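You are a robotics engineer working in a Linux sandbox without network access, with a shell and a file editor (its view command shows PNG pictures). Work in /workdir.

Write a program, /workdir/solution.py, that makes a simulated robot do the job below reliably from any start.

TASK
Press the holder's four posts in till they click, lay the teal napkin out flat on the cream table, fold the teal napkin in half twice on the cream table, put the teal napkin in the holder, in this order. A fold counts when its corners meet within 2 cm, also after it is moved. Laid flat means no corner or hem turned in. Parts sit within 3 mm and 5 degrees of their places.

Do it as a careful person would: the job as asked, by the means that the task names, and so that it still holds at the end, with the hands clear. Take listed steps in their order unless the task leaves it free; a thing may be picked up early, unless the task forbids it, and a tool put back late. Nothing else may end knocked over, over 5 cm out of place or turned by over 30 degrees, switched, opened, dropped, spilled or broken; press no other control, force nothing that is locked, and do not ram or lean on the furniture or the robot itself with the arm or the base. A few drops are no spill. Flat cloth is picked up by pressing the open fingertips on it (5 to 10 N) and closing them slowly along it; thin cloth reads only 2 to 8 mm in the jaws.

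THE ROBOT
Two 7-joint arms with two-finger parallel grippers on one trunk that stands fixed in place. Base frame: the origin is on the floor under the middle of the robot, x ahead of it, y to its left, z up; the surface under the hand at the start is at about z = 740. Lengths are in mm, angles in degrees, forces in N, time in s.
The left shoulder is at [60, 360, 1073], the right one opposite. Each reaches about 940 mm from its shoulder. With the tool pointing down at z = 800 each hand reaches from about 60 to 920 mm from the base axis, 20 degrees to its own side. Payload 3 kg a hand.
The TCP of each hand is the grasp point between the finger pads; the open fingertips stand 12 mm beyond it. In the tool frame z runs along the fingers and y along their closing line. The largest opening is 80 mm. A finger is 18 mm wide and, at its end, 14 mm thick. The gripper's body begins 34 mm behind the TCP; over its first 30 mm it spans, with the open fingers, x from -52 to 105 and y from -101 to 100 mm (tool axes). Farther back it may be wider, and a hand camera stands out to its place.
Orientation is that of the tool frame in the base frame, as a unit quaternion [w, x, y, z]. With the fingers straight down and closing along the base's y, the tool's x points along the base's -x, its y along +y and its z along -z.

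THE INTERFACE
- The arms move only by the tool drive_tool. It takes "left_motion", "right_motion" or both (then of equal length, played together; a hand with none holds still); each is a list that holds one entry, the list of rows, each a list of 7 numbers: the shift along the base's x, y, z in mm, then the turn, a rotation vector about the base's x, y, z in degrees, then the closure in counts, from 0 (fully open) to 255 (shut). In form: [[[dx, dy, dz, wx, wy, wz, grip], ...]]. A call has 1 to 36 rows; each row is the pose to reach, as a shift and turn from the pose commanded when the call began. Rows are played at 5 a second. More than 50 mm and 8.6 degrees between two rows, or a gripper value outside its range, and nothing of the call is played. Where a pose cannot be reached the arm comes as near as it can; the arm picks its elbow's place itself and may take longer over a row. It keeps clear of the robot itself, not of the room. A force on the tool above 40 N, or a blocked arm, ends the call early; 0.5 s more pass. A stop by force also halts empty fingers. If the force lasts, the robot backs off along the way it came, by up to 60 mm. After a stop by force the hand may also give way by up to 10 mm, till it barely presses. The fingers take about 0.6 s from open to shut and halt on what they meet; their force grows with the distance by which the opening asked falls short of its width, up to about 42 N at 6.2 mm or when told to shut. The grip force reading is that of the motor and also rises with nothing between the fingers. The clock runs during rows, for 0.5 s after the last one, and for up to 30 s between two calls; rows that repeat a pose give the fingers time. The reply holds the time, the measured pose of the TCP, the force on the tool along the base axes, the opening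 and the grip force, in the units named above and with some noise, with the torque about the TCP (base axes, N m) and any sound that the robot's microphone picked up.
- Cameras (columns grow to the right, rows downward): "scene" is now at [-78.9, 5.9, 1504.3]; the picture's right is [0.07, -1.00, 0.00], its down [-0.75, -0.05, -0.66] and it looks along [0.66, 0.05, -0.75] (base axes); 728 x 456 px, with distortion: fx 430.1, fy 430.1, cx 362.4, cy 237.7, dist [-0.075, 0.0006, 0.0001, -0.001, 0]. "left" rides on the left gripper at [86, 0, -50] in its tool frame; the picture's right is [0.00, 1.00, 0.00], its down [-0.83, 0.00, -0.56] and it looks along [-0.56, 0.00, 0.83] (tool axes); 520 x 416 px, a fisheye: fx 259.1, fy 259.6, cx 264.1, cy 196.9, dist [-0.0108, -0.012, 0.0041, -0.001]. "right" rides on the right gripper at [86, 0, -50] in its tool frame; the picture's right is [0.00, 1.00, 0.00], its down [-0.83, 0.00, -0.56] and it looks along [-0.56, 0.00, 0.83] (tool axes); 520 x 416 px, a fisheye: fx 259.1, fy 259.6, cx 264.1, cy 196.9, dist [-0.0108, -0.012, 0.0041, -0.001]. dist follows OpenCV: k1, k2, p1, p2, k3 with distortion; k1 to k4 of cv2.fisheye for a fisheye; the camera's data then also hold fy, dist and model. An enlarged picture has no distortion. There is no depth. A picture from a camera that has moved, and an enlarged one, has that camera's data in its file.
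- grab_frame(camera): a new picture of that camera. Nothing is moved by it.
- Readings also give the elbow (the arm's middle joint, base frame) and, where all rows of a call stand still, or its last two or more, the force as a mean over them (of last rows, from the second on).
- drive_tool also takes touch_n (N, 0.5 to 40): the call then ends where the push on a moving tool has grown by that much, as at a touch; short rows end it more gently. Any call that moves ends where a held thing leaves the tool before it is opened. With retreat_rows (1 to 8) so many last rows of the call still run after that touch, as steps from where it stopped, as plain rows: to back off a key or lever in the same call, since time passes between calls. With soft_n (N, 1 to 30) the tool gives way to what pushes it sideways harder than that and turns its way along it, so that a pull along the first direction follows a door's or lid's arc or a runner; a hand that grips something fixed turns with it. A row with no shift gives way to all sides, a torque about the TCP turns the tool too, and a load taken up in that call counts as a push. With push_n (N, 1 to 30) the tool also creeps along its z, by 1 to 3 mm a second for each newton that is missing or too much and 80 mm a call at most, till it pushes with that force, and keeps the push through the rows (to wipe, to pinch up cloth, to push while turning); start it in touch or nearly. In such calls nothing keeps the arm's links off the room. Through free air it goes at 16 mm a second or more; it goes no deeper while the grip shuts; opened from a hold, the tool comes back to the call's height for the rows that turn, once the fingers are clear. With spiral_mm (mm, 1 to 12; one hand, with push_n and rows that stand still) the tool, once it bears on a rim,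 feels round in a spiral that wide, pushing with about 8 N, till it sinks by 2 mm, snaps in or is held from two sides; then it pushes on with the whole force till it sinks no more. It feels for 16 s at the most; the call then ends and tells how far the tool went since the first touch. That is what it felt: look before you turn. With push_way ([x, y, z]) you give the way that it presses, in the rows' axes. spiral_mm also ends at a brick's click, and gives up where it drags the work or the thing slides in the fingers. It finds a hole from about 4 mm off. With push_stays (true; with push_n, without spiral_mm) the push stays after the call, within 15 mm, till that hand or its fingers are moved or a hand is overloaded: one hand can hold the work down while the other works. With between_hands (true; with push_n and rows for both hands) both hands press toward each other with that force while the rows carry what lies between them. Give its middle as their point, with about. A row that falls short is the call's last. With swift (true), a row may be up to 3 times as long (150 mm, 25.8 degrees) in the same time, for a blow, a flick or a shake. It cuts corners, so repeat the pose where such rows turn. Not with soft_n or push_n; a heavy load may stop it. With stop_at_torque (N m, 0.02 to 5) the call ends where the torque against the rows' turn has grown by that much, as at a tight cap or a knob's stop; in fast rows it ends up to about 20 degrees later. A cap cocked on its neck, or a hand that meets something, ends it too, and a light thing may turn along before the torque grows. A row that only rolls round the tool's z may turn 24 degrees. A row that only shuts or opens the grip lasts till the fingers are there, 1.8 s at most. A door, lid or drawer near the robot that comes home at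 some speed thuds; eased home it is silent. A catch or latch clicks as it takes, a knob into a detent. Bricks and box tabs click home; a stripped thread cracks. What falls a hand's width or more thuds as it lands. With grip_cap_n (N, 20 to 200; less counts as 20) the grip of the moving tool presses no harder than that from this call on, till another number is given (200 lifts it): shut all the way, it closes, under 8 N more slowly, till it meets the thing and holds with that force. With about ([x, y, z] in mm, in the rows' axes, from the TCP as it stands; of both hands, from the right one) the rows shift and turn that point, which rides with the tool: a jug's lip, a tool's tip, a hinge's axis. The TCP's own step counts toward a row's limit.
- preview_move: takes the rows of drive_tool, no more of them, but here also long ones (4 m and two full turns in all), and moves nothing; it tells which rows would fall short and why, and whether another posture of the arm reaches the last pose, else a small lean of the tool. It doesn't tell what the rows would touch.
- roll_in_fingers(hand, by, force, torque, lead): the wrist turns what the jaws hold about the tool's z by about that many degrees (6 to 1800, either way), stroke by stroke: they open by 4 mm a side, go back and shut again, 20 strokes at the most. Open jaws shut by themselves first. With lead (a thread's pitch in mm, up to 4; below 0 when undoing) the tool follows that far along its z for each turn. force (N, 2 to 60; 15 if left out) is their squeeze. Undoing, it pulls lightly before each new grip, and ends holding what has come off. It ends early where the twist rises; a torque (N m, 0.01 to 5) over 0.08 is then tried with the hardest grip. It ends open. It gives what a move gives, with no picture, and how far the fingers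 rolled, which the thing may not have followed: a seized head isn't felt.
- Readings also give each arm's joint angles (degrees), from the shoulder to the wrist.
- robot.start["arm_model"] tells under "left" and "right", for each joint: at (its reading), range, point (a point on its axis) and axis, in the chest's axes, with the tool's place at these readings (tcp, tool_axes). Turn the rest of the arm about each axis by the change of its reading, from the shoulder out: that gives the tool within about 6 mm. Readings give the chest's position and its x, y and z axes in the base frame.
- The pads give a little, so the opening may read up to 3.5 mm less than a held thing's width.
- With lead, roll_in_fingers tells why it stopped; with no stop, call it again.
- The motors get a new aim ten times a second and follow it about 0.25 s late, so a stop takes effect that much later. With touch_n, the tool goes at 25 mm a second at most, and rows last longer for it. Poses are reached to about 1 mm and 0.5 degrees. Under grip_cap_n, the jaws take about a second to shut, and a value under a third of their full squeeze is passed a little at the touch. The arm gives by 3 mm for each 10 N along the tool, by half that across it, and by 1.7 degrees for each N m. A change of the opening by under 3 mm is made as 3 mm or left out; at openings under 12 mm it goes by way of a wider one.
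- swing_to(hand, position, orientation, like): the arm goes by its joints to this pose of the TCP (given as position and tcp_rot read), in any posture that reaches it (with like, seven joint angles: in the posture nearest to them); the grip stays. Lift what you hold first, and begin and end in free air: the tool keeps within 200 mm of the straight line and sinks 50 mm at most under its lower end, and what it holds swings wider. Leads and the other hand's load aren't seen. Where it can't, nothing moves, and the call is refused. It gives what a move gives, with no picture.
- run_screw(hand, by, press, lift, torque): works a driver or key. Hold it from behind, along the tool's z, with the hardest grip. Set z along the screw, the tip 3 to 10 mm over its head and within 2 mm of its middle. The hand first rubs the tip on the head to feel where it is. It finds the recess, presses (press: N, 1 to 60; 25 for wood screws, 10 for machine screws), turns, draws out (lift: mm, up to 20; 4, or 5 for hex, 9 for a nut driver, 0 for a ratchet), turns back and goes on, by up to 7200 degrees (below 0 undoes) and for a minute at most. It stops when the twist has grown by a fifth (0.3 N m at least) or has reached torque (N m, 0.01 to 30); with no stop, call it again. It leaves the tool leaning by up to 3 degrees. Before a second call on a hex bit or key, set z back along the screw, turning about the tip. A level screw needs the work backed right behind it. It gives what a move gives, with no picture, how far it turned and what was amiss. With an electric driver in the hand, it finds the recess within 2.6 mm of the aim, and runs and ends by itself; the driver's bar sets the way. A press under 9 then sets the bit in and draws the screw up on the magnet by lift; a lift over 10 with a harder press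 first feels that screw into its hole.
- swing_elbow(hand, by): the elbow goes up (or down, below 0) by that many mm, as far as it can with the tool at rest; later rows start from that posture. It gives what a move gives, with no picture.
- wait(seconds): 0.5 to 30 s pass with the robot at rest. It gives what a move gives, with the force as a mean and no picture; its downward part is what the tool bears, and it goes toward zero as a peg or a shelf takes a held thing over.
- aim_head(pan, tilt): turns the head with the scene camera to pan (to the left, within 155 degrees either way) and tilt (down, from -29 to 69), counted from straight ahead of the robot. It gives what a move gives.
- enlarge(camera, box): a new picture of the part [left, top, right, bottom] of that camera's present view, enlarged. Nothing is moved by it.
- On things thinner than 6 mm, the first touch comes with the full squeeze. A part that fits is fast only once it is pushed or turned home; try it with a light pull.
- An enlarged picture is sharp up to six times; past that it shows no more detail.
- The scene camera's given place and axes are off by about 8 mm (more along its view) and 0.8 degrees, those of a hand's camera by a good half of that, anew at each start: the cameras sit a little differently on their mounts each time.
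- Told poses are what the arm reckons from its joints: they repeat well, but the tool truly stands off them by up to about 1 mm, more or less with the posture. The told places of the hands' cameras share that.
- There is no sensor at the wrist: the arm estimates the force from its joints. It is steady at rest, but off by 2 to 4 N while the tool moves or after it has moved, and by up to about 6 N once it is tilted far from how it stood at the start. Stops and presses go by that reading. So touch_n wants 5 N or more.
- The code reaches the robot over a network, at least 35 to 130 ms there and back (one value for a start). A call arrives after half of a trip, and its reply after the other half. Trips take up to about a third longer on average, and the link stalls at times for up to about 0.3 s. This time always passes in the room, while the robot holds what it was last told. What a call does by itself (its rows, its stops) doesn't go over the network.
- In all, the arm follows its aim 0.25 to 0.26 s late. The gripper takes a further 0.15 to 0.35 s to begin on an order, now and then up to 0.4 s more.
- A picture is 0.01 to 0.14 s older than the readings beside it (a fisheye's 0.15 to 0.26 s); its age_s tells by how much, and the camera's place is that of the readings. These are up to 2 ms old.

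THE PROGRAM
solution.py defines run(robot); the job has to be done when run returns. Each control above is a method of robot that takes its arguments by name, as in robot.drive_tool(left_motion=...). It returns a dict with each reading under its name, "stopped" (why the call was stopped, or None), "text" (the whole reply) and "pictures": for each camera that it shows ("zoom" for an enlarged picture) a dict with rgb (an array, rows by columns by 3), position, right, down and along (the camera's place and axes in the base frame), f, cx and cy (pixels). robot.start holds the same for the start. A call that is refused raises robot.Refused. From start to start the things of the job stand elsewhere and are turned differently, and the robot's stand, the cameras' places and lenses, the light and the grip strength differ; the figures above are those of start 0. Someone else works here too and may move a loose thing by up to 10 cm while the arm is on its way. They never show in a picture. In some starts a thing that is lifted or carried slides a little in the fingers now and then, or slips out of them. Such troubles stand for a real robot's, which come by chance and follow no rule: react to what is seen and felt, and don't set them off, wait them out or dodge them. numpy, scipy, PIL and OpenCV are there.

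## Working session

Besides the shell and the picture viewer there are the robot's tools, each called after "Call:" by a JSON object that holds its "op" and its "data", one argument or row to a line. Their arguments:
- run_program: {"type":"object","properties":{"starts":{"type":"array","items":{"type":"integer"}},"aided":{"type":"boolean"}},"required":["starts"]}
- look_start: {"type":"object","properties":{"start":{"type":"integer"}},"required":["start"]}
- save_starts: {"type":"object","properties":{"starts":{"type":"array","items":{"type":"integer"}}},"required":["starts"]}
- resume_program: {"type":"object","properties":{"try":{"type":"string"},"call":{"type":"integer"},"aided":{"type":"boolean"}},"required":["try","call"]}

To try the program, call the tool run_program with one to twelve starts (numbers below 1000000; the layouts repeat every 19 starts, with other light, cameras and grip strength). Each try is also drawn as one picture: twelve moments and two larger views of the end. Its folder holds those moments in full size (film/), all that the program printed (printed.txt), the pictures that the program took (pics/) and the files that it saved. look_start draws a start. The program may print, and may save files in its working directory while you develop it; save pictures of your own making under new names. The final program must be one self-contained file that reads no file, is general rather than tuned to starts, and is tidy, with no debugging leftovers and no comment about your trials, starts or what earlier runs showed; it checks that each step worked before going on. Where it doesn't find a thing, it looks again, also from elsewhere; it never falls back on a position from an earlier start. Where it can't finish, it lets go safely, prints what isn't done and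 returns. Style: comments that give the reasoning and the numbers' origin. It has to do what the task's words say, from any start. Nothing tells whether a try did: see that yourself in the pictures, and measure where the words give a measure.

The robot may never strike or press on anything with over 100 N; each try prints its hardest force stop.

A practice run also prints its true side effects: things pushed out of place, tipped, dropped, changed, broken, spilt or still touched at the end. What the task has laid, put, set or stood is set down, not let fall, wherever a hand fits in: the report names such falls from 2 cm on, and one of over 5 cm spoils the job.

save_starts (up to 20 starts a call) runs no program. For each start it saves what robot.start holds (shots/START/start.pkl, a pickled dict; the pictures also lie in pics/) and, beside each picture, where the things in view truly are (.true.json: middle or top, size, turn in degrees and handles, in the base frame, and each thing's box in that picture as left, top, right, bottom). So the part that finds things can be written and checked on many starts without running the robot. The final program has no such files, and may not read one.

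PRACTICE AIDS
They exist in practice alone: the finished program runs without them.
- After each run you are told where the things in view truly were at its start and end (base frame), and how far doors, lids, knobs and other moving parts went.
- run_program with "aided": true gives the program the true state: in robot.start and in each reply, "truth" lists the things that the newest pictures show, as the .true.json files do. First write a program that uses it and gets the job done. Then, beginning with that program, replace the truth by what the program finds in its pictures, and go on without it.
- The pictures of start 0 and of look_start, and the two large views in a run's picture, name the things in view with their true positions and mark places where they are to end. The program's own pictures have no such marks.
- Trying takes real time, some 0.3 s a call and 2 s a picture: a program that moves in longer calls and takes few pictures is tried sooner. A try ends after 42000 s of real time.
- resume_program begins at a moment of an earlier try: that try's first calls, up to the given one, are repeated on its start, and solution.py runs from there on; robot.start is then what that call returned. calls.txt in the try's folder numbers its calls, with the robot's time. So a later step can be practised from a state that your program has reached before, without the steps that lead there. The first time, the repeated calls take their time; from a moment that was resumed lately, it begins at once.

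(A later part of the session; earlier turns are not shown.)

```bash
cd /workdir && cat > /tmp/ed.py <<'E'
class F:
    def __init__(s,p): s.p='/workdir/src/'+p; s.s=open(s.p).read()
    def rep(s,a,b):
        assert s.s.count(a)==1,(s.s.count(a),a); s.s=s.s.replace(a,b); return s
    def between(s,a,b,new):
        i=s.s.index(a); j=s.s.index(b,i) if b else len(s.s); s.s=s.s[:i]+new+s.s[j:]; return s
    def save(s): open(s.p,'w').write(s.s)
E
PYTHONPATH=/tmp python3 - <<'E'
from ed import F
g=F('g_napkin.py')
g.between('''        """Where the first fold is made:''',"    def clear_lane",'''        """Where the first fold is made: as far out as the right arm and the far wall allow, so the wrists are well bent."""
        y, (x0, y0, _) = max(82.0, self.room.table[1] + 32), SHOULDER["right"]
        return np.array([min(self.room.table[0] + 35, x0 + math.sqrt(740.0 ** 2 - (y - y0) ** 2)), y])

''')
g.rep('''np.array([max(500.0, self.near + 112), room.table[1] - TABLE_SIZE[1] / 2 + 186,
                                    29 + 90 * round((room.holder[2] - 15) / 90)]), 12.0, 6.0)''','''np.array([548.0, room.table[1] - TABLE_SIZE[1] / 2 + 197,
                                    30 + 90 * round((room.holder[2] - 15) / 90)]), 9.0, 5.0)''')
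g.rep("(67, 52, -40), (42, 31, -29), (20, 15, -18)","(67, 53, -40), (43, 33, -29), (20, 15, -18)")
g.rep("hold.poses(holder[:2] + s * heading(angle), HOLDER_Z","hold.poses(placed((s, 10), (*holder[:2], angle)), HOLDER_Z")
g.rep('''    def loading_way(self, hold):
''','''    def loading_way(self, hold):
        """10 mm left of the holder's middle line, for the right hand to clear the counter."""
''')
g.save()
f=F('f_cloth.py')
f.rep("tilt=0, push=PINCH_PUSH):","tilt=0, push=PINCH_PUSH, swivel=0.0):")
f.rep("self.sweep, self.corner, self.tilts, self.push = np.array(sweep), corner, tilts, push","self.sweep, self.corner, self.tilts, self.push, self.swivel = np.array(sweep), corner, tilts, push, swivel")
f.rep("    Of its `tilts`, those near `tilt` are the best.\n","    Of its `tilts`, those near `tilt` are the best. A `swivel` of the left elbow bends a wrist that they would straighten.\n")
f.rep('''tilts=tilts, tilt=tilts[0], push=9.0)
            for hand, depth, tilts in (("left", 9, (18, 15, 12)), ("right", 168, (9, 12, 15, 6, 18)))}''','''tilts=tilts, tilt=tilts[0], push=9.0, swivel=swivel)
            for hand, depth, tilts, swivel in (("left", 9, (18,), 30.0), ("right", 168, (9, 12, 6, 2), 0.0))}''')
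f.rep('''            poses = (pose for pose in poses if self.room.clear(hand, pose, pinch.jaws)
                     and wrist_bend(hand, pose) > (24 if pinch.free else 18))''','''            poses = (pose for pose in poses if self.room.clear(hand, pose, pinch.jaws)
                     and wrist_bend(hand, pose) + pinch.swivel > (24 if pinch.free else 18))''')
f.rep('''                        speed=225, opening=jaws, rest=1)
        self.untwist()
''','''                        speed=225, opening=jaws, rest=1)
        if "left" in pinches and pinches["left"].swivel:
            self.room.untwist(-pinches["left"].swivel)
        else:
            self.untwist()
''')
f.rep('''f = [self.rig.force(h)[2] for h in poses]  # DEV''','''f = [self.rig.force(h)[2] for h in poses] + [self.rig.now["left_joint angles"][k] for k in (2, 5)]  # DEV''')
f.rep('''        log("  pinch", *poses''','''        if "left" in pinches and pinches["left"].swivel:
            self.rig.note(self.rig.robot.swing_elbow(hand="left", by=40))
            log("  elbow", self.rig.now["left_joint angles"], self.rig.now["left_elbow"])  # DEV
        log("  pinch", *poses''')
f.save()
c=F('c_room.py')
c.rep('''    def untwist(self, inward):
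        """Swivels the left elbow to so many degrees inward of its arm's upright plane."""''','''    def untwist(self, inward):
        """Swivels the left elbow by so many degrees from its arm's upright plane: inward, if it stands behind the shoulder."""''').save()
E
sed -i 's/11\*m.heading/8.5*m.heading/; s/rng.uniform(0,38)/rng.uniform(-10,38)/' /tmp/t8.py
python3 src/build.py z0.py; python3 /tmp/t8.py | cut -c1-260; timeout 500 python3 /tmp/t30.py
```

```text
2703 lines
0 379 162 [ 548. -228.   30.] [ 738. -148.] [([18, 9], -29, -40), ([18, 9], -29, -40), ([18, 9], -29, -40), ([18, 9], -29, -40)]
1 331 89 [ 548. -280.   30.] [ 747. -210.] [([18, 9], -29, -40), ([18, 9], -29, -40), ([18, 9], -29, -40), ([18, 9], -29, -40)]
2 231 131 [ 548. -232.   30.] [ 752. -173.] [([18, 9], -29, -40), ([18, 9], -29, -40), ([18, 9], -29, -40), ([18, 6], -29, -40)]
3 279 115 [ 548. -228.   30.] [ 762. -177.] [([18, 9], -29, -40), ([18, 9], -29, -40), ([18, 9], -29, -40), ([18, 9], -29, -40)]
4 327 86 [ 548. -276.   30.] [ 765. -223.] [('FAIL', array([650. ,  92.4,  28. ]), array([ 540.1, -272.9,   25. ])), ('FAIL', array([660.3,  94.1,  35. ]), array([ 556.5, -276.3,   35. ])), ('FAIL', array([656.6,  91.9,  41. ]), array([ 539.5, -275.9,   25. ])
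5 275 73 [ 548. -276.   30.] [ 751. -211.] [([18, 9], -29, -40), ([18, 9], -29, -40), ([18, 9], -29, -40), ([18, 9], -29, -40)]
6 331 162 [ 548. -228.   30.] [ 738. -148.] [([18, 9], -29, -40), ([18, 9], -29, -40), ([18, 9], -29, -40), ([18, 9], -29, -40)]
7 227 165 [ 548. -176.   30.] [ 750. -110.] [([18, 9], -29, -40), ([18, 9], -29, -40), ([18, 9], -29, -40), ([18, 9], -29, -40)]
8 327 80 [ 548. -280.   30.] [ 763. -229.] [([18, 9], -29, -40), ([18, 9], -29, -40), ('FAIL', array([654.7, 117.3,  41. ]), array([ 543.1, -287. ,   35. ])), ([18, 9], -29, -40)]
9 331 89 [ 548. -280.   30.] [ 752. -214.] [([18, 9], -29, -40), ([18, 9], -29, -40), ([18, 9], -29, -40), ([18, 9], -29, -40)]
10 327 90 [ 548. -276.   30.] [ 742. -201.] [([18, 9], -29, -40), ([18, 9], -29, -40), ([18, 9], -29, -40), ([18, 9], -29, -40)]
11 427 78 [ 548. -284.   30.] [ 759. -231.] [([18, 9], -29, -40), ([18, 9], -29, -40), ([18, 9], -29, -40), ([18, 9], -29, -40)]
12 279 138 [ 548. -228.   30.] [ 750. -160.] [([18, 9], -29, -40), ([18, 9], -29, -40), ([18, 9], -29, -40), ([18, 6], -29, -40)]
13 427 73 [ 548. -280.   30.] [ 751. -214.] [('FAIL', array([643. , 110.8,  28. ]), array([ 555.1, -275.3,   25. ])), ([18, 9], -29, -40), ([18, 9], -29, -40), ([18, 9], -29, -40)]
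14 279 134 [ 548. -228.   30.] [ 763. -175.] [([18, 9], -29, -40), ([18, 9], -29, -40), ([18, 9], -29, -40), ([18, 9], -29, -40)]
15 227 82 [ 548. -280.  120.] [ 751. -214.] [([18, 6], -29, -40), ([18, 9], -29, -40), ([18, 9], -29, -40), ([18, 9], -29, -40)]
16 231 94 [ 548. -276.   30.] [ 749. -205.] [([18, 9], -29, -40), ([18, 9], -29, -40), ([18, 9], -29, -40), ([18, 9], -29, -40)]
17 427 79 [ 548. -280.   30.] [ 753. -215.] [([18, 9], -29, -40), ([18, 9], -29, -40), ([18, 9], -29, -40), ([18, 9], -29, -40)]
18 427 105 [ 548. -280.   30.] [ 742. -203.] [([18, 9], -29, -40), ([18, 9], -29, -40), ('FAIL', array([658.8, 109.9,  41. ]), array([ 556.4, -278.7,   35. ])), ([18, 9], -29, -40)]
6 331 162 [ 548. -228.   30.] [ 738. -148.] [([18, 9], -29, -40), ([18, 9], -29, -40), ([18, 9], -29, -40), ([18, 9], -29, -40)]
0 379 162 [[(0, 0), (0, 0)], [(0, 0), (0, 0)], [(0, 0), (0, 0)]]
1 331 89 [[(0, 0), (0, 0)], [(0, 0), (0, 0)], [(0, 0), (0, 0)]]
2 231 131 [[(0, 0), (0, 0)], [(0, 0), (0, 0)], [(0, 0), (0, 0)]]
3 279 115 [[(0, 0), (0, 0)], [(0, 0), (0, 0)], [(0, 0), (0, 0)]]
4 327 86 [[(0, 0), (0, 0)], [(0, 0), (0, 0)], [(0, 0), (0, 0)]]
5 275 73 [[(0, 0), (0, 0)], [(0, 0), (0, 0)], [(0, 0), (0, 0)]]
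6 331 162 [[(0, 0), (0, 0)], [(0, 0), (0, 0)], [(0, 0), (0, 0)]]
7 227 165 [[(0, 0), (4, 0)], [(0, 0), (4, 0)], [(0, 0), (4, 0)]]
8 327 80 [[(0, 0), (0, 0)], [(0, 0), (0, 0)], [(0, 0), (0, 0)]]
9 331 89 [[(0, 0), (0, 0)], [(0, 0), (0, 0)], [(0, 0), (0, 0)]]
10 327 90 [[(0, 0), (0, 0)], [(0, 0), (0, 0)], [(0, 0), (0, 0)]]
11 427 78 [[(0, 0), (0, 0)], [(0, 0), (0, 0)], [(0, 0), (0, 0)]]
12 279 138 [[(0, 0), (0, 0)], [(0, 0), (0, 0)], [(0, 0), (0, 0)]]
13 427 73 [[(0, 0), (0, 0)], [(0, 0), (0, 0)], [(0, 0), (0, 0)]]
14 279 134 [[(0, 0), (0, 0)], [(0, 0), (0, 0)], [(0, 0), (0, 0)]]
15 227 82 [[(0, 0), (0, 0)], [(0, 0), (0, 0)], [(0, 0), (0, 0)]]
16 231 94 [[(0, 0), (0, 0)], [(0, 0), (0, 0)], [(0, 0), (0, 0)]]
17 427 79 [[(0, 0), (0, 0)], [(0, 0), (0, 0)], [(0, 0), (0, 0)]]
18 427 105 [[(0, 0), (0, 0)], [(0, 0), (0, 0)], [(0, 0), (0, 0)]]
```

```bash
cd /workdir && cat > /tmp/t42.py <<'E'
import sys; sys.path.insert(0,'/tmp')
from off import *
np=m.np
for run,spot,hol in (('151_start80',(650,92,28),(540,-273,25)),('102_start46',(654.7,117,41),(543,-287,35)),('102_start51',(643,111,28),(555,-275,25))):
  r=room_for(run); n=m.Napkin(r); H=n.hands; r.holder=np.array(hol,float)
  a=m.heading(spot[2]); l=m.left_of(a); pin=m.crease_pinches(np.array(spot[:2])+90*l,a)
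  st={h:H.stances(h,p) for h,p in pin.items()}; print({h:[(round(c),round(p.yaw),round(p.tilt),round(m.wrist_bend(h,p))) for c,p in s] for h,s in st.items()})
  try: P={h:next(p for c,p in s if abs(p.yaw-spot[2]+90*m.SIDE[h])<5) for h,s in st.items()}
  except StopIteration: continue
  print(H.apart(P)); hold=m.Hold(P); end=np.array([620.,min(160,r.lane+60)])
  W=hold.lift_way(end-[130,0],m.TOUCH_Z+200)+[hold.poses(end-[b,0],m.TOUCH_Z+z,0,le) for b,z,le in m.DOUBLED_LAY]+n.loading_way(hold)
  for i,w in enumerate(W):
      if not (w and H.passable([w])): print('  ',i,w and (H.apart(w),[(round(min(p.p[2]+m.HAND_BODY@p.rot[2])-740),round(r.leeway(p,0)),round(r.wall_gap(p))) for h,p in w.items()],w['left']))
E
python3 /tmp/t42.py
```

```text
{'left': [(24, -62, 18, 21)], 'right': [(9, 118, 9, 58), (9, -62, 9, 60), (12, 118, 12, 58), (12, 118, 6, 58), (13, -62, 12, 61), (13, -62, 6, 59), (17, 118, 2, 58), (18, -62, 2, 58)]}
True
   10 (True, [(15, 2, 155), (22, 54, 289)], <[600.  225.4 767. ] yaw -90 lean [-18. -18.]>)
{'left': [(23, -49, 18, 15)], 'right': [(8, -49, 9, 64), (12, -49, 12, 64), (12, -49, 6, 64), (17, -49, 2, 65)]}
{'left': [], 'right': [(9, 118, 9, 58), (9, -62, 9, 61), (12, 118, 12, 59), (12, 118, 6, 58), (13, -62, 12, 62), (13, -62, 6, 60), (17, 118, 2, 59), (18, -62, 2, 59)]}
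```

```bash
cd /workdir && PYTHONPATH=/tmp python3 - <<'E'
from ed import F
g=F('g_napkin.py')
g.rep("max(82.0, self.room.table[1] + 32)","max(78.0, self.room.table[1] + 30)").rep("740.0 ** 2","735.0 ** 2")
g.rep("np.array([620.0, min(160.0, self.room.lane + 60)])","np.array([620.0, self.room.lane - 5])").save()
F('f_cloth.py').rep("(18,), 30.0","(18, 15, 11), 30.0").save()
E
python3 src/build.py z0.py; python3 /tmp/t8.py | grep -c FAIL; python3 /tmp/t8.py | grep FAIL| cut -c1-260
cat > /tmp/m1.py <<'E'
o=n.see()
print(bool(n.scrape(o)))
o=n.lay_flat(); n.fold_first(o)
rb.cloth=(np.r_[n.spot,35],372,182); o=n.see(); print(n.strip_misfit(o))
n.fetch_holder=lambda: n.room.__setattr__('holder',np.array([548,n.room.table[1]-298,30.]))
print(n.fold_and_load(o))
E
grep -n "def \|class " /tmp/mock.py; timeout 500 python3 /tmp/mock.py /tmp/m1.py 2>&1 | tail -20 | cut -c1-200
```

```text
2703 lines
0
8:class Robot:
9:    class Refused(Exception): pass
10:    def __init__(s): s.start=S; s.n={k:v for k,v in S.items() if k not in('pictures','truth')}; s.cloth=(np.array([620,80,3.]),372,372)
11:    def rep(s,**k): s.n['time_s']+=1; return dict(s.n,stopped=None,text='',**k)
12:    def put(s,h,p,r): x,y,z,w=r.as_quat(); s.n[h+'_position']=list(p); s.n[h+'_tcp_rot']=[w,x,y,z]
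13:    def rot(s,h): w,x,y,z=s.n[h+'_tcp_rot']; return R.from_quat([x,y,z,w])
14:    def drive_tool(s,**k):
21:    def swing_to(s,hand,position,orientation,like): w,x,y,z=orientation; s.put(hand,position,R.from_quat([x,y,z,w])); return s.rep()
22:    def preview_move(s,**k): assert all(len(v[0])<=36 for v in k.values()); return dict(text='')
23:    def wait(s,seconds): return s.rep()
24:    def aim_head(s,pan,tilt): s.n['head pan, tilt']=[pan,tilt]; return s.rep()
25:    def draw(s,p):
29:    def grab_frame(s,camera):
34:    def enlarge(s,camera,box):
    rb.cloth=(np.r_[n.spot-78*m.heading(30),30],188,192); o=n.see(); print(n.square_misfit(o)); print(n.put_in_holder(o))
    ^^^^^^^^^^^^^^^^^^^^^^^^^^^^^^^^^^^^^^^^^^^^^^^^^^^^^^^^^^^^^^^^^^^^^^^^^^^^^^^^^^^^^^^^^^^^^^^^^^^^^^^^^^^^^^^^^^^^^
    ''')
    ^^^^
  File "<string>", line 6, in <module>
  File "/workdir/solution.py", line 2580, in fold_and_load
    if self.fold_second(self.see("fetched")):
       ~~~~~~~~~~~~~~~~^^^^^^^^^^^^^^^^^^^^^
  File "/workdir/solution.py", line 2517, in fold_second
    if self.take_middle(outline, lambda hold: lift(hold) + lay(hold) + self.loading_way(hold)):
       ~~~~~~~~~~~~~~~~^^^^^^^^^^^^^^^^^^^^^^^^^^^^^^^^^^^^^^^^^^^^^^^^^^^^^^^^^^^^^^^^^^^^^^^
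  File "/workdir/solution.py", line 2439, in take_middle
    return self.take(shifted(poses, shifts), level_grid(rim + across, -line, ahead, (28, 48), (-8, 8)))
           ~~~~~~~~~^^^^^^^^^^^^^^^^^^^^^^^^^^^^^^^^^^^^^^^^^^^^^^^^^^^^^^^^^^^^^^^^^^^^^^^^^^^^^^^^^^^
  File "/workdir/solution.py", line 2396, in take
    held = hands.pinch(poses)
  File "/workdir/solution.py", line 1910, in pinch
    self.rig.note(self.rig.robot.swing_elbow(hand="left", by=40))
                  ^^^^^^^^^^^^^^^^^^^^^^^^^^
AttributeError: 'Robot' object has no attribute 'swing_elbow'
```

```bash
cd /workdir && sed -i 's/^    def wait(s,seconds): return s.rep()/&\n    def swing_elbow(s,hand,by): return s.rep()/' /tmp/mock.py && timeout 500 python3 /tmp/mock.py /tmp/m1.py 2>&1 | tail -8 | cut -c1-200
/tmp/mk.sh 121_start60 z48.py <<'E'
def run(robot):
    room=Room(robot); restore(room); n=Napkin(room)
    n.fetch_holder(); margin(n,7); gp(n,'margin',heading(30))
    if n.fold_second(n.see("fetched")):
        n.load(); o=n.see("loaded",HOLDER_Z+4); gaps(n.rig,"loaded",heading(30)); top_view(n,o,"loaded"); log(n.is_loaded(o))
E
```

```text
True
7.76983642578125
False
2896 lines
```

Call:
{"op": "resume_program", "data": {
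  "try": "121_start60",
  "call": 391,
  "aided": true
}}

```text
start 60: the program ran to its end; ended at 797 s after 88 calls; force stops 0; side effects: none; picture: runs/152_start60/film.png
truly, at the start (base frame, mm): napkin holder middle [489.0, -147.0, 749.0], turned 110.0 degrees; beech post middle [389.0, 413.0, 778.0], turned -105.0 degrees; beech post middle [437.0, 400.0, 778.0], turned -105.0 degrees; beech post middle [486.0, 388.0, 778.0], turned -105.0 degrees; beech post middle [534.0, 375.0, 778.0], turned -105.0 degrees; teal napkin middle [570.0, 210.0, 763.0], its own corners [[502.0, 184.0, 741.0], [620.0, 111.0, 742.0], [523.0, 213.0, 777.0], [482.0, 322.0, 741.0]], 18% lying open; cream table top [620.0, 70.0, 740.0], turned -90.0 degrees; holder top [489.0, -147.0, 758.0], turned 110.0 degrees; drilled block middle [462.0, 394.0, 749.0], turned -105.0 degrees
truly, at the end (base frame, mm): napkin holder middle [556.0, -226.0, 749.0], turned 123.0 degrees; beech post middle [623.0, -328.0, 779.0], turned -132.0 degrees; beech post middle [489.0, -124.0, 779.0], turned -122.0 degrees; beech post middle [454.0, -292.0, 779.0], turned -136.0 degrees; beech post middle [658.0, -159.0, 779.0], turned -117.0 degrees; teal napkin middle [554.0, -214.0, 761.0], its own corners [[437.0, -178.0, 762.0], [446.0, -176.0, 759.0], [429.0, -174.0, 759.0], [434.0, -179.0, 761.0]], 26% lying open; cream table top [620.0, 70.0, 740.0], turned -90.0 degrees; holder top [556.0, -226.0, 758.0], turned 123.0 degrees; drink can ring pull middle [553.0, -573.0, 1024.0], turned to -0.0 degrees (shut 0.0, open 100.0); drink can middle [548.0, -570.0, 968.0], turned -120.0 degrees
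truly, parts that move: drink can ring pull turns from 0 (shut) to 100 (open) degrees: -0 at the start, -0 to -0 on the way, -0 at the end
```

```bash
cd /workdir && /tmp/r.sh held,behind,down,loose,fold_second,tight,hang,loaded,top_loaded 5; grep "slide:" $(ls -d runs/* | tail -1)/log.txt | cut -c1-200
```

```text
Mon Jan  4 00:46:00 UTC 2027
152_start60
edge -3.0
  @held max 358 [1.6] [[-120, -105, -29], [100, 136, -29], [120, 139, -30], [-123, -123, -28]] [162. 172. 186. 177.] 690.2
  ##margin max 361 [[0, 0, 1], [329, 5, 1], [346, -7, 1], [-15, -11, 2]] t 699.6
SEE fetched #3 [654. 126.  31.] 373 187 fill 0.906 cell [0.0, 0.65, 0.97] area 63 C 4 | 0.5 top 757 hems 329 21 361 19 diag 346 345 z [741 741 741 742] t 703
      untwist -2.7 -20.9
  middle [[-163, 7], [165, 9], [182, -3], [-179, -3]]
  elbow [17.8, 33.0, 0.2, 125.1, 28.3, 15.7, -68.4] [289.8, 286.0, 1293.1]
  pinch off [1.1 0.2 0. ] [ 0.9  0.1 -0.1] F [ 6.3  7.4  0.7 13.6] w [2.6, 1.9] t 726.3
  @held 159 [2.6, 1.9] [[-157, 5, -27], [155, 15, -27], [167, 9, -28], [-169, 0, -27]]
  left behind 0.0
  @down 159 [2.6, 1.9] [[-163, 1, -18], [-157, 9, -21], [-167, 13, -21], [-169, 5, -18]]
  @loose 160 [17.3, 17.6] [[-157, 0, -13], [-149, 9, -16], [-159, 12, -16], [-162, 2, -14]]
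SEE fold_second #13 [543. 111.  88.] 192 189 fill 0.846 cell [0.0, 0.0, 0.54] area 31 C 3 | 0.24 top 765 hems 12 10 11 5 diag 13 15 z [744 741 741 743] t 752
  #fold_second max 15 [[-8, -9, 3], [0, 0, 0], [-10, 3, 0], [-13, -7, 2]]
 folded True
  @tight 160 [2.6, 1.9] [[-149, 16, -19], [-136, 22, -22], [-151, 26, -22], [-150, 18, -20]]
  @hang 160 [2.6, 1.9] [[-22, 6, -160], [-6, 8, -165], [-6, 17, -170], [-22, 9, -166]]
  @down 159 [2.6, 1.9] [[-155, 15, -21], [-145, 11, -24], [-158, 22, -24], [-158, 15, -22]]
SEE loaded #20 [ 560. -213.  -60.] 198 189 fill 0.899 cell [0.0, 0.0, 0.86] area 34 C 4 | 0.26 top 776 hems 10 17 7 3 diag 9 13 z [762 759 759 761] t 792
  #loaded max 17 [[-9, 3, 3], [0, 0, 0], [-14, 10, 0], [-12, 3, 2]]
True
  slide: holder [ 737.9 -283.3   -4.7] goal [ 548. -228.   30.] [([740.0, -284.0, 749.0], 0, 85.0)] t 647.8
  slide: holder [ 555.3 -224.5   33.3] goal [ 548. -228.   30.] [([556.0, -226.0, 749.0], 0, 123.0)] t 675.3
```

View /workdir/v/a.png

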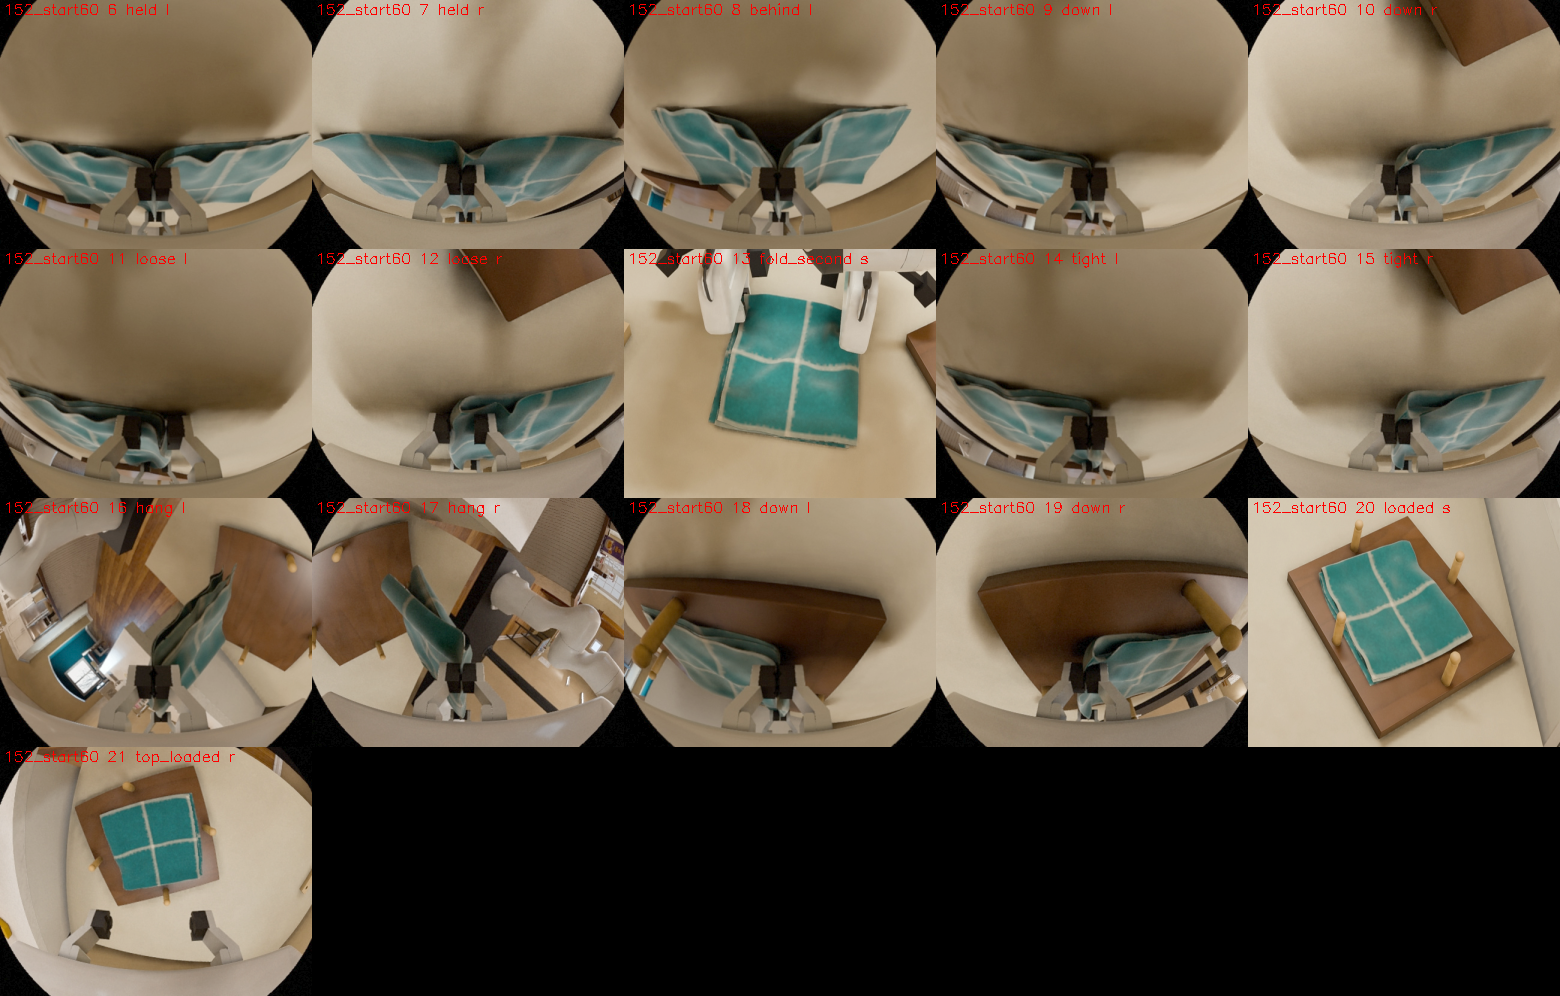

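```bash
cd /workdir && python3 - <<'E'
import sys,glob,re; sys.path.insert(0,'/tmp')
from off import *
np=m.np
R=[]
for f in glob.glob('runs/*/log.txt'):
    if int(f[5:8])<90: continue
    for l in open(f):
        if not l.startswith('  pinch <') or ' off ' not in l: continue
        P=re.findall(r'<\[(.*?)\] yaw (\S+) lean \[(.*?)\]>',l); O=re.findall(r'\[(.*?)\]',l.split(' off ')[1].split(' F ')[0])
        if len(P)!=2: continue
        for h,(p,y,le),o in zip(m.HANDS,P,O):
            pose=m.Pose(np.array(p.split(),float),float(y),np.array(le.split(),float))
            try: R.append((m.wrist_bend(h,pose),float(o.split()[0])))
            except ValueError: pass
R=np.array(R)
for a,b in ((0,10),(10,15),(15,18),(18,21),(21,24),(24,28),(28,40),(40,180)):
    s=R[(R[:,0]>=a)&(R[:,0]<b),1]; print(a,b,len(s),np.sort(s) if len(s)<25 else np.percentile(s,[0,5,25,50,75]))
E
tail -42 runs/152_start60/calls.txt | head -24 | cut -c1-200
```

```text
0 10 0 []
10 15 0 []
15 18 0 []
18 21 3 [0.8 1.1 1.4]
21 24 27 [0.8 1.  1.4 1.6 1.8]
24 28 261 [0.3 1.  1.4 1.7 2. ]
28 40 387 [0.6 1.1 1.5 1.7 2. ]
40 180 496 [0.3 0.8 1.4 1.8 2.2]
438 716.3 s drive_tool
439 717.9 s drive_tool
440 719.5 s drive_tool
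441 724.1 s drive_tool
442 725.4 s drive_tool
443 726.3 s swing_elbow
444 726.4 s grab_frame
445 726.5 s grab_frame
446 727.9 s drive_tool
447 728.1 s grab_frame
448 733.7 s drive_tool
449 738.9 s drive_tool
450 739.0 s grab_frame
451 739.1 s grab_frame
452 739.9 s drive_tool
453 752.5 s drive_tool
454 752.6 s grab_frame
455 752.7 s grab_frame
456 752.8 s grab_frame
457 753.0 s enlarge
458 753.2 s grab_frame
459 764.7 s drive_tool
460 765.9 s drive_tool
461 766.0 s grab_frame
```

```bash
cd /workdir && python3 - <<'E'
import sys,glob,re; sys.path.insert(0,'/tmp')
from off import *
np=m.np
R=[]
for f in sorted(glob.glob('runs/*/log.txt')):
    for l in open(f):
        if 'pinch' not in l or ' off ' not in l or ' F ' not in l: continue
        P=re.findall(r'<\[(.*?)\] yaw (\S+) lean \[(.*?)\]>',l); O=re.findall(r'\[(.*?)\]',l.split(' off ')[1].split(' F ')[0])
        for i,((p,y,le),o) in enumerate(zip(P,O)):
            pose=m.Pose(np.array(p.split(),float),float(y),np.array(le.split(),float)); b=[]
            for h in (m.HANDS if len(P)==1 else [m.HANDS[i]]):
                try: b.append(round(m.wrist_bend(h,pose)))
                except ValueError: b.append(99)
            z=float(o.split()[0])
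            if z<-1.5 or min(b)<19: print(f[5:17],b,z,pose,l.split(' F ')[1][:20])
E
grep -h "force on the tool" runs/055_start6/log.txt | cut -c1-260 | head -5
```

```text
042_start9/l [16] 0.3 <[430.1 235.1 752. ] yaw 1 lean [0. 0.]> [7.9 7.1] w [2.1, 2.
042_start9/l [17] 0.6 <[437.9 226.3 752. ] yaw 0 lean [0. 0.]> [13.9  5.9] w [2.5, 
042_start9/l [17] 0.4 <[435.8 233.8 752. ] yaw -0 lean [ 0. -0.]> [ 8.2 10.6] w [10.2,
043_start10/ [17] 0.5 <[437.2 231.6 752. ] yaw 1 lean [0. 0.]> [2.7 6.9] w [2.0, 2.
043_start2/l [18] 0.4 <[471.2 339.5 752. ] yaw -59 lean [ 0. -0.]> [7.3 7. ] w [10.8, 2
043_start2/l [14] 0.2 <[412.8 233.4 752. ] yaw 17 lean [0. 0.]> [5.9 7.2] w [2.6, 2.
043_start2/l [12] 0.3 <[403.1 274.3 752. ] yaw -3 lean [ 0. -0.]> [ 0.9 -3.1] w [7.7, 
043_start3/l [18] 1.0 <[459.  285.9 752. ] yaw -1 lean [ 0. -0.]> [7.9 7. ] w [1.9, 0.
043_start3/l [11] 2.0 <[392.6 270.5 752. ] yaw 1 lean [0. 0.]> [3.7 0. ] w [2.0, 2.
043_start3/l [11] 2.6 <[394.5 270.4 752. ] yaw 0 lean [0. 0.]> [2.5 0.8] w [2.0, 2.
043_start3/l [12] 1.9 <[398.3 272.  752. ] yaw -0 lean [ 0. -0.]> [1.3 1.9] w [2.0, 2.
043_start4/l [16] 0.3 <[432.2 236.5 752. ] yaw 0 lean [0. 0.]> [ 4.2 11.4] w [1.9, 
043_start4/l [17] 0.4 <[437.  219.5 752. ] yaw -90 lean [ 0. -0.]> [ 1.6 -0.2] w [0.0, 
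043_start4/l [18] -0.3 <[439. 221. 752.] yaw -90 lean [ 0. -0.]> [5.8 7.2] w [0.0, 0.
043_start5/l [17] 0.2 <[431.8 222.3 752. ] yaw 0 lean [0. 0.]> [13.5  6.5] w [2.2, 
043_start5/l [16] -0.3 <[428.6 226.  752. ] yaw -0 lean [ 0. -0.]> [10.2  6.7] w [2.2, 
043_start5/l [17] 0.5 <[433.6 227.5 752. ] yaw -1 lean [ 0. -0.]> [12.4  6.3] w [1.8, 
043_start5/l [17] 0.5 <[431.9 224.9 752. ] yaw -1 lean [ 0. -0.]> [ 6.8 13.1] w [2.2, 
043_start5/l [17] 0.3 <[432.8 225.1 752. ] yaw -0 lean [ 0. -0.]> [12.1  5.5] w [1.8, 
043_start6/l [17] 0.4 <[454.2 302.8 752. ] yaw -4 lean [ 0. -0.]> [16.6  6.5] w [2.1, 
043_start7/l [15] 0.4 <[439.3 387.6 752. ] yaw 42 lean [0. 0.]> [13.3  8. ] w [1.6, 
043_start7/l [16] -0.6 <[447.5 349.1 752. ] yaw 0 lean [0. 0.]> [14.3  6.3] w [2.0, 
043_start7/l [15] 0.1 <[442.2 354.9 752. ] yaw -2 lean [ 0. -0.]> [16.5  6.6] w [2.3, 
052_start0/l [30, 48] -2.6 <[523.3 124.5 752. ] yaw 93 lean [-0.  0.]> [7.2] w [1.9] t 1582
052_start11/ [34, 46] -2.6 <[543.6  86.5 752. ] yaw 16 lean [0. 0.]> [7.6] w [2.5] t 1354
064_start11/ [10] 0.7 <[497.  109.2 753.9] yaw -3 lean [15.  -0.7]> [10.4  9.4] w [8.8, 
072_start11/ [10] -0.3 <[497.  109.2 753.9] yaw -3 lean [15.  -0.7]> [9.7 8.5] w [3.2, 2.
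093_start36/ [18] 1.1 <[ 714.2 -110.9  754.8] yaw 174 lean [27.9 -2.9]> [6.7 6.7] w [2.4, 1.
      stop: stopped in row 1 (left hand): the force on the tool changed by as much as was asked; the commanded pose now li {'left': <[ 522.4 -235.1  826.2] yaw -52 lean [0.1 0.1]>}
      stop: stopped in row 5 (left hand): the force on the tool changed by as much as was asked; the commanded pose now li {'left': <[ 339.4  290.  1107.1] yaw -72 lean [-16.   -0.1]>, 'right': <[ 339.7   78.  1106.8] yaw -21 lean [-16.  -0.]>}
      stop: stopped in row 23 (left hand): the force on the tool passed its limit at 103 N (the readings are from after th {'left': <[775.1 288.6 776.8] yaw -72 lean [33.2 -0.7]>, 'right': <[772.9  80.8 762.5] yaw -21 lean [34.5  0.1]>}
      stop: stopped in row 2 (left hand): the force on the tool passed its limit at 152 N (the readings are from after the {'left': <[771.8 286.4 761.8] yaw -72 lean [33.9 -0.5]>, 'right': <[773.7  80.9 762. ] yaw -21 lean [34.7  0.3]>}
      stop: stopped in row 2 (left hand): the force on the tool passed its limit at 57 N (the readings are from after the  {'left': <[773.  286.2 763.6] yaw -72 lean [34.1 -0.5]>, 'right': <[774.3  81.8 762.9] yaw -21 lean [35.5  0.5]>}
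```

```bash
cd /workdir && PYTHONPATH=/tmp python3 - <<'E'
from ed import F
g=F('g_napkin.py')
g.between("# Laying the folded napkin in the holder","\n\nclass Napkin",'''# The same in the holder, as (way past its middle, way to its left, height, lean). The corners pass over the posts;
# at first the right hand needs room from the counter.
LOADING = ((-70, 10, 245, -40), (-84, 10, 170, -40), (14, 6, 110, -40), (48, 4, 48, -40), (62, 3, 27, -29), (72, 3, 13, -18),
           (80, 3, 13, -12))
''')
g.between("    def loading_way(","    def load(",'''    def loading_way(self, hold):
        place, angle = self.room.holder[:2], wrap(self.room.holder[2], 90)
        return [hold.poses(placed(own, (*place, angle)), HOLDER_Z + TIP + z, angle, lean) for *own, z, lean in LOADING]

''')
g.save()
f=F('f_cloth.py')
f.rep("swivel=0.0):","bend=24.0):").rep("self.push, self.swivel = np.array(sweep), corner, tilts, push, swivel","self.push, self.bend = np.array(sweep), corner, tilts, push, bend")
f.rep(" A `swivel` of the left elbow bends a wrist that they would straighten.\n"," The wrist should keep its `bend`: nearly straight,\n    the arm misjudges its push.\n")
f.rep("swivel=swivel","bend=15.0").rep('''for hand, depth, tilts, swivel in (("left", 9, (18, 15, 11), 30.0), ("right", 168, (9, 12, 6, 2), 0.0))}''','''for hand, depth, tilts in (("left", 9, (18, 15, 11)), ("right", 168, (9, 12, 6, 2)))}''')
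f.between("            # With the wrist nearly straight","                    for pose in itertools.islice",'''            poses = (pose for pose in poses if self.room.clear(hand, pose, pinch.jaws)
                     and wrist_bend(hand, pose) > pinch.bend * (1.0 if pinch.free else 0.75))
            out += [(0.3 * abs(wrap(turn, 90)) + abs(pose.tilt - pinch.tilt) ** 1.1 + 0.1 * abs(yaw - bearing(hand, pinch.place))
                     + 20 * (wrist_bend(hand, pose) < pinch.bend), pose)
''')
f.rep('''        if "left" in pinches and pinches["left"].swivel:
            self.room.untwist(-pinches["left"].swivel)
        else:
            self.untwist()
''','''        self.untwist()
''')
f.between('''        if "left" in pinches and pinches["left"].swivel:''','''        log("  pinch"''',"")
f.between("    def loosen(","    def iron_out",'''    def loosen(self):
        """Sets a laid fold's crease down and draws the rear fingers back from it."""
        self.shift(-4 * UP, speed=25)
        self.shift(at(-LOOSE_JAWS / 3 * heading(Hold(self.poses()).angle), 0), opening=LOOSE_JAWS, rest=8)

    def tighten(self):
        """Takes that crease again; True if both hands hold."""
        self.shift(at(LOOSE_JAWS / 3 * heading(Hold(self.poses()).angle), 0), opening=0.0, rest=5)
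        return all(map(self.holds, HANDS))

''')
f.save()
F('c_room.py').rep('''"""Swivels the left elbow by so many degrees from its arm's upright plane: inward, if it stands behind the shoulder."""''','''"""Swivels the left elbow to so many degrees inward of its arm's upright plane."""''').save()
z=F('zdev.py'); z.s+='''def corner_views(n):
    room=n.room; rig=n.rig; C=corners(rig)
    for h,p in n.hands.poses().items(): pass
    hold=Hold(n.hands.poses()); rig.go({h:p.at_height(TRAVEL_Z).moved(at(40*heading(hold.angle),0)) for h,p in n.hands.poses().items()},rest=2)
    for h in HANDS: keep(room,'f1corner',room.look(h),h)
'''; z.save()
g=F('g_napkin.py'); g.rep("                    return hands.iron_out(-ahead)\n","                    hands.iron_out(-ahead)\n                    return corner_views(self)  # DEV\n").save()
E
python3 src/build.py z0.py; python3 /tmp/t8.py | cut -c1-150; timeout 500 python3 /tmp/mock.py /tmp/m1.py 2>&1 | tail -3 | cut -c1-200; sed -n '/def pair_worth/,/def end(hold)/p' src/g_napkin.py; grep -n "no edge" -B3 runs/151_start79/log.txt | cut -c1-330 | head -8
```

```text
2703 lines
0 379 162 [ 548. -228.   30.] [ 738. -148.] [([18, 9], -29, -40), ([18, 9], -29, -40), ([11, 9], -29, -40), ([18, 9], -29, -40)]
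1 331 89 [ 548. -280.   30.] [ 747. -210.] [([18, 9], -29, -40), ([18, 9], -29, -40), ([15, 9], -29, -40), ([18, 9], -29, -40)]
2 231 131 [ 548. -232.   30.] [ 752. -173.] [([18, 9], -29, -40), ([15, 9], -29, -40), ([11, 9], -29, -40), ([15, 6], -29, -40)]
3 279 115 [ 548. -228.   30.] [ 762. -177.] [([18, 9], -29, -40), ([18, 9], -29, -40), ([15, 9], -29, -40), ([18, 9], -29, -40)]
4 327 86 [ 548. -276.   30.] [ 765. -223.] [([18, 9], -29, -40), ([18, 9], -29, -40), ([15, 9], -29, -40), ([18, 9], -29, -40)]
5 275 73 [ 548. -276.   30.] [ 751. -211.] [([18, 9], -29, -40), ([18, 9], -29, -40), ([15, 9], -29, -40), ([18, 9], -29, -40)]
6 331 162 [ 548. -228.   30.] [ 738. -148.] [([18, 9], -29, -40), ([18, 9], -29, -40), ([11, 9], -29, -40), ([18, 9], -29, -40)]
7 227 165 [ 548. -176.   30.] [ 750. -110.] [([18, 9], -29, -40), ([11, 9], -29, -40), ([18, 9], -29, -40), ([11, 9], -29, -40)]
8 327 80 [ 548. -280.   30.] [ 763. -229.] [([18, 9], -29, -40), ([18, 9], -29, -40), ([15, 6], -29, -40), ([18, 9], -29, -40)]
9 331 89 [ 548. -280.   30.] [ 752. -214.] [([18, 9], -29, -40), ([18, 9], -29, -40), ([15, 9], -29, -40), ([18, 9], -29, -40)]
10 327 90 [ 548. -276.   30.] [ 742. -201.] [([18, 9], -29, -40), ([18, 9], -29, -40), ([15, 9], -29, -40), ([18, 9], -29, -40)]
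11 427 78 [ 548. -284.   30.] [ 759. -231.] [([18, 9], -29, -40), ([18, 9], -29, -40), ([15, 9], -29, -40), ([18, 9], -29, -40)]
12 279 138 [ 548. -228.   30.] [ 750. -160.] [([18, 9], -29, -40), ([15, 9], -29, -40), ([11, 9], -29, -40), ([18, 6], -29, -40)]
13 427 73 [ 548. -280.   30.] [ 751. -214.] [([18, 9], -29, -40), ([18, 9], -29, -40), ([15, 9], -29, -40), ([18, 9], -29, -40)]
14 279 134 [ 548. -228.   30.] [ 763. -175.] [([18, 9], -29, -40), ([18, 9], -29, -40), ([11, 9], -29, -40), ([18, 9], -29, -40)]
15 227 82 [ 548. -280.  120.] [ 751. -214.] [([18, 6], -29, -40), ([15, 9], -29, -40), ([11, 9], -29, -40), ([15, 9], -29, -40)]
16 231 94 [ 548. -276.   30.] [ 749. -205.] [([18, 9], -29, -40), ([15, 9], -29, -40), ([11, 9], -29, -40), ([15, 9], -29, -40)]
17 427 79 [ 548. -280.   30.] [ 753. -215.] [([18, 9], -29, -40), ([18, 9], -29, -40), ([15, 9], -29, -40), ([18, 9], -29, -40)]
18 427 105 [ 548. -280.   30.] [ 742. -203.] [([18, 9], -29, -40), ([18, 9], -29, -40), ([18, 6], -29, -40), ([18, 9], -29, -40)]
6 331 162 [ 548. -228.   30.] [ 738. -148.] [([18, 9], -29, -40), ([18, 9], -29, -40), ([15, 9], -29, -40), ([18, 9], -29, -40)]
True
7.76983642578125
False
    def pair_worth(self, outline, a, b):
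        """How likely two tips are the ends of one hem; from those the napkin hangs flat."""
        span, line = dist(a.place, b.place), unit(b.place - a.place)
        worth = self.tip_worth(a) + self.tip_worth(b) + np.interp(span, (150, 340, 390, 430), (0, 1.5, 1.5, -3))
        # Between opposite corners the outline is much longer than a hem.
        worth += np.interp(abs(wrap(a.along - b.along, outline.girth)), (400, 480), (0, -5))
        # A true corner's hems run off at 135 degrees to its way out.
        return worth + sum(np.interp(tip.out @ way, (-0.96, -0.86, -0.5, -0.2), (-2, 1.5, 1.5, 0))
                           for tip, way in ((a, line), (b, -line)) if tip.true)

    def tip_pinch(self, tip):
        """A corner buckles best along a hem. A blunt tip may be a corner that is turned in; the pinch keeps behind that."""
        depth = 38 if tip.true else np.interp(tip.opening, (100, 115), (38, 48))
        return Pinch(tip.place - depth * tip.out, angle_of(tip.out) + 45, free=True)

    def moves(self, outline):
        """(worth, grip, pinches, way along x) of the ways to take the napkin up and lay it down more open.

        An edge is drawn the way it faces, so the cloth doesn't turn over in the fingers.
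        """
        moves = [(self.tip_worth(tip) - dist(tip.place, SHOULDER[hand][:2]) / 300, "tip", {hand: self.tip_pinch(tip)}, -1)
                 for tip in outline.tips for hand in HANDS]
        for left, right in itertools.permutations(outline.tips, 2):
            span, angle = dist(left.place, right.place), wrap(angle_of(left.place - right.place) - 90)
            pinches = {"left": self.tip_pinch(left), "right": self.tip_pinch(right)}
            # The arms need more room when one hand is behind the other, and most with the right one ahead.
            if (not -60 < angle < 100 or dist(*(pinch.place for pinch in pinches.values()))
                    < np.interp(angle, (-60, -30, 35, 60), (260, 165, 165, 210))):
                continue
            worth = self.pair_worth(outline, left, right) - abs(angle) / 50
            way = 1 if ((left.place + right.place) / 2 - outline.middle) @ heading(angle) > 0 else -1
            whole = outline.wholeness(left.place, right.place) if 315 < span < 390 else 0.0
            moves.append((worth + 4 * whole, "tips", pinches, way))
            if whole > 0.5 and all(tip.opening < 122 for tip in (left, right)):
                rakes = {hand: hem_pinch(tip.place, -way * heading(angle), -SIDE[hand] * heading(angle + 90))
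                         for hand, tip in zip(HANDS, (left, right))}
                moves.append((worth + 3 + 8 * whole, "hem", rakes, way))

        def rank(move):     # a pinch that has left the cloth where it was is not worth making again and again
            repeats = sum(hand in move[2] and dist(place, move[2][hand].place) < 12 for hand, place in self.tried[-12:])
            return repeats - move[0] - 0.6 * self.chance.random()

        return sorted(moves, key=rank)

    def spread(self, outline, grip, pinches, way):
        """Takes the napkin up by those pinches, draws it taut and lays it down; False if no way is found."""
        hands, lane, high = self.hands, self.room.lane, TOUCH_Z + LAYS[grip][1] + 35
        # A single tip is drawn aslant, so that it and the corner that trails each come to lie on one hand's side.
        ahead, middle = heading(130) if grip == "tip" else way * heading(0), np.array([600.0, lane])

        def end(hold):
143-SEE mended #28 [578. 140.   9.] 367 363 fill 0.964 cell [0.74, 0.93, 0.93] area 128 C 4 | open 0.99 top 754 hems 370 371 370 356 diag 517 521 z [745 741 741 742] t 622
144-FLAT
145- foot 13.0
146:  no edge None {'left': [(np.float64(22.338361622276576), <[376.2 261.5 753.9] yaw 9 lean [-14.8  -2.5]>), (np.float64(29.850457469788218), <[376.2 261.5 752.9] yaw 9 lean [-5.9 -1. ]>), (np.float64(30.711995971161464), <[376.2 261.5 753.6] yaw -171 lean [-11.8  -2. ]>), (np.float64(41.74580730909955), <[376.2 261.5 754.8] y
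147-SEE fold_first #29 [578. 140.   9.] 367 363 fill 0.964 cell [0.74, 0.93, 0.93] area 128 C 4 | open 0.99 top 754 hems 370 371 370 356 diag 517 521 z [745 741 741 742] t 622
148-  #fold_first max 521 [[-12, 370, 4], [0, 0, 0], [-371, -1, 0], [-368, 369, 1]]
149- foot 13.0
150:  no edge None {'left': [(np.float64(22.33534725375122), <[376.2 261.6 753.9] yaw 9 lean [-14.8  -2.5]>), (np.float64(29.847443101262858), <[376.2 261.6 752.9] yaw 9 lean [-5.9 -1. ]>), (np.float64(30.71501033968682), <[376.2 261.6 753.6] yaw -171 lean [-11.8  -2. ]>), (np.float64(41.74279294057418), <[376.2 261.6 754.8] yaw
```

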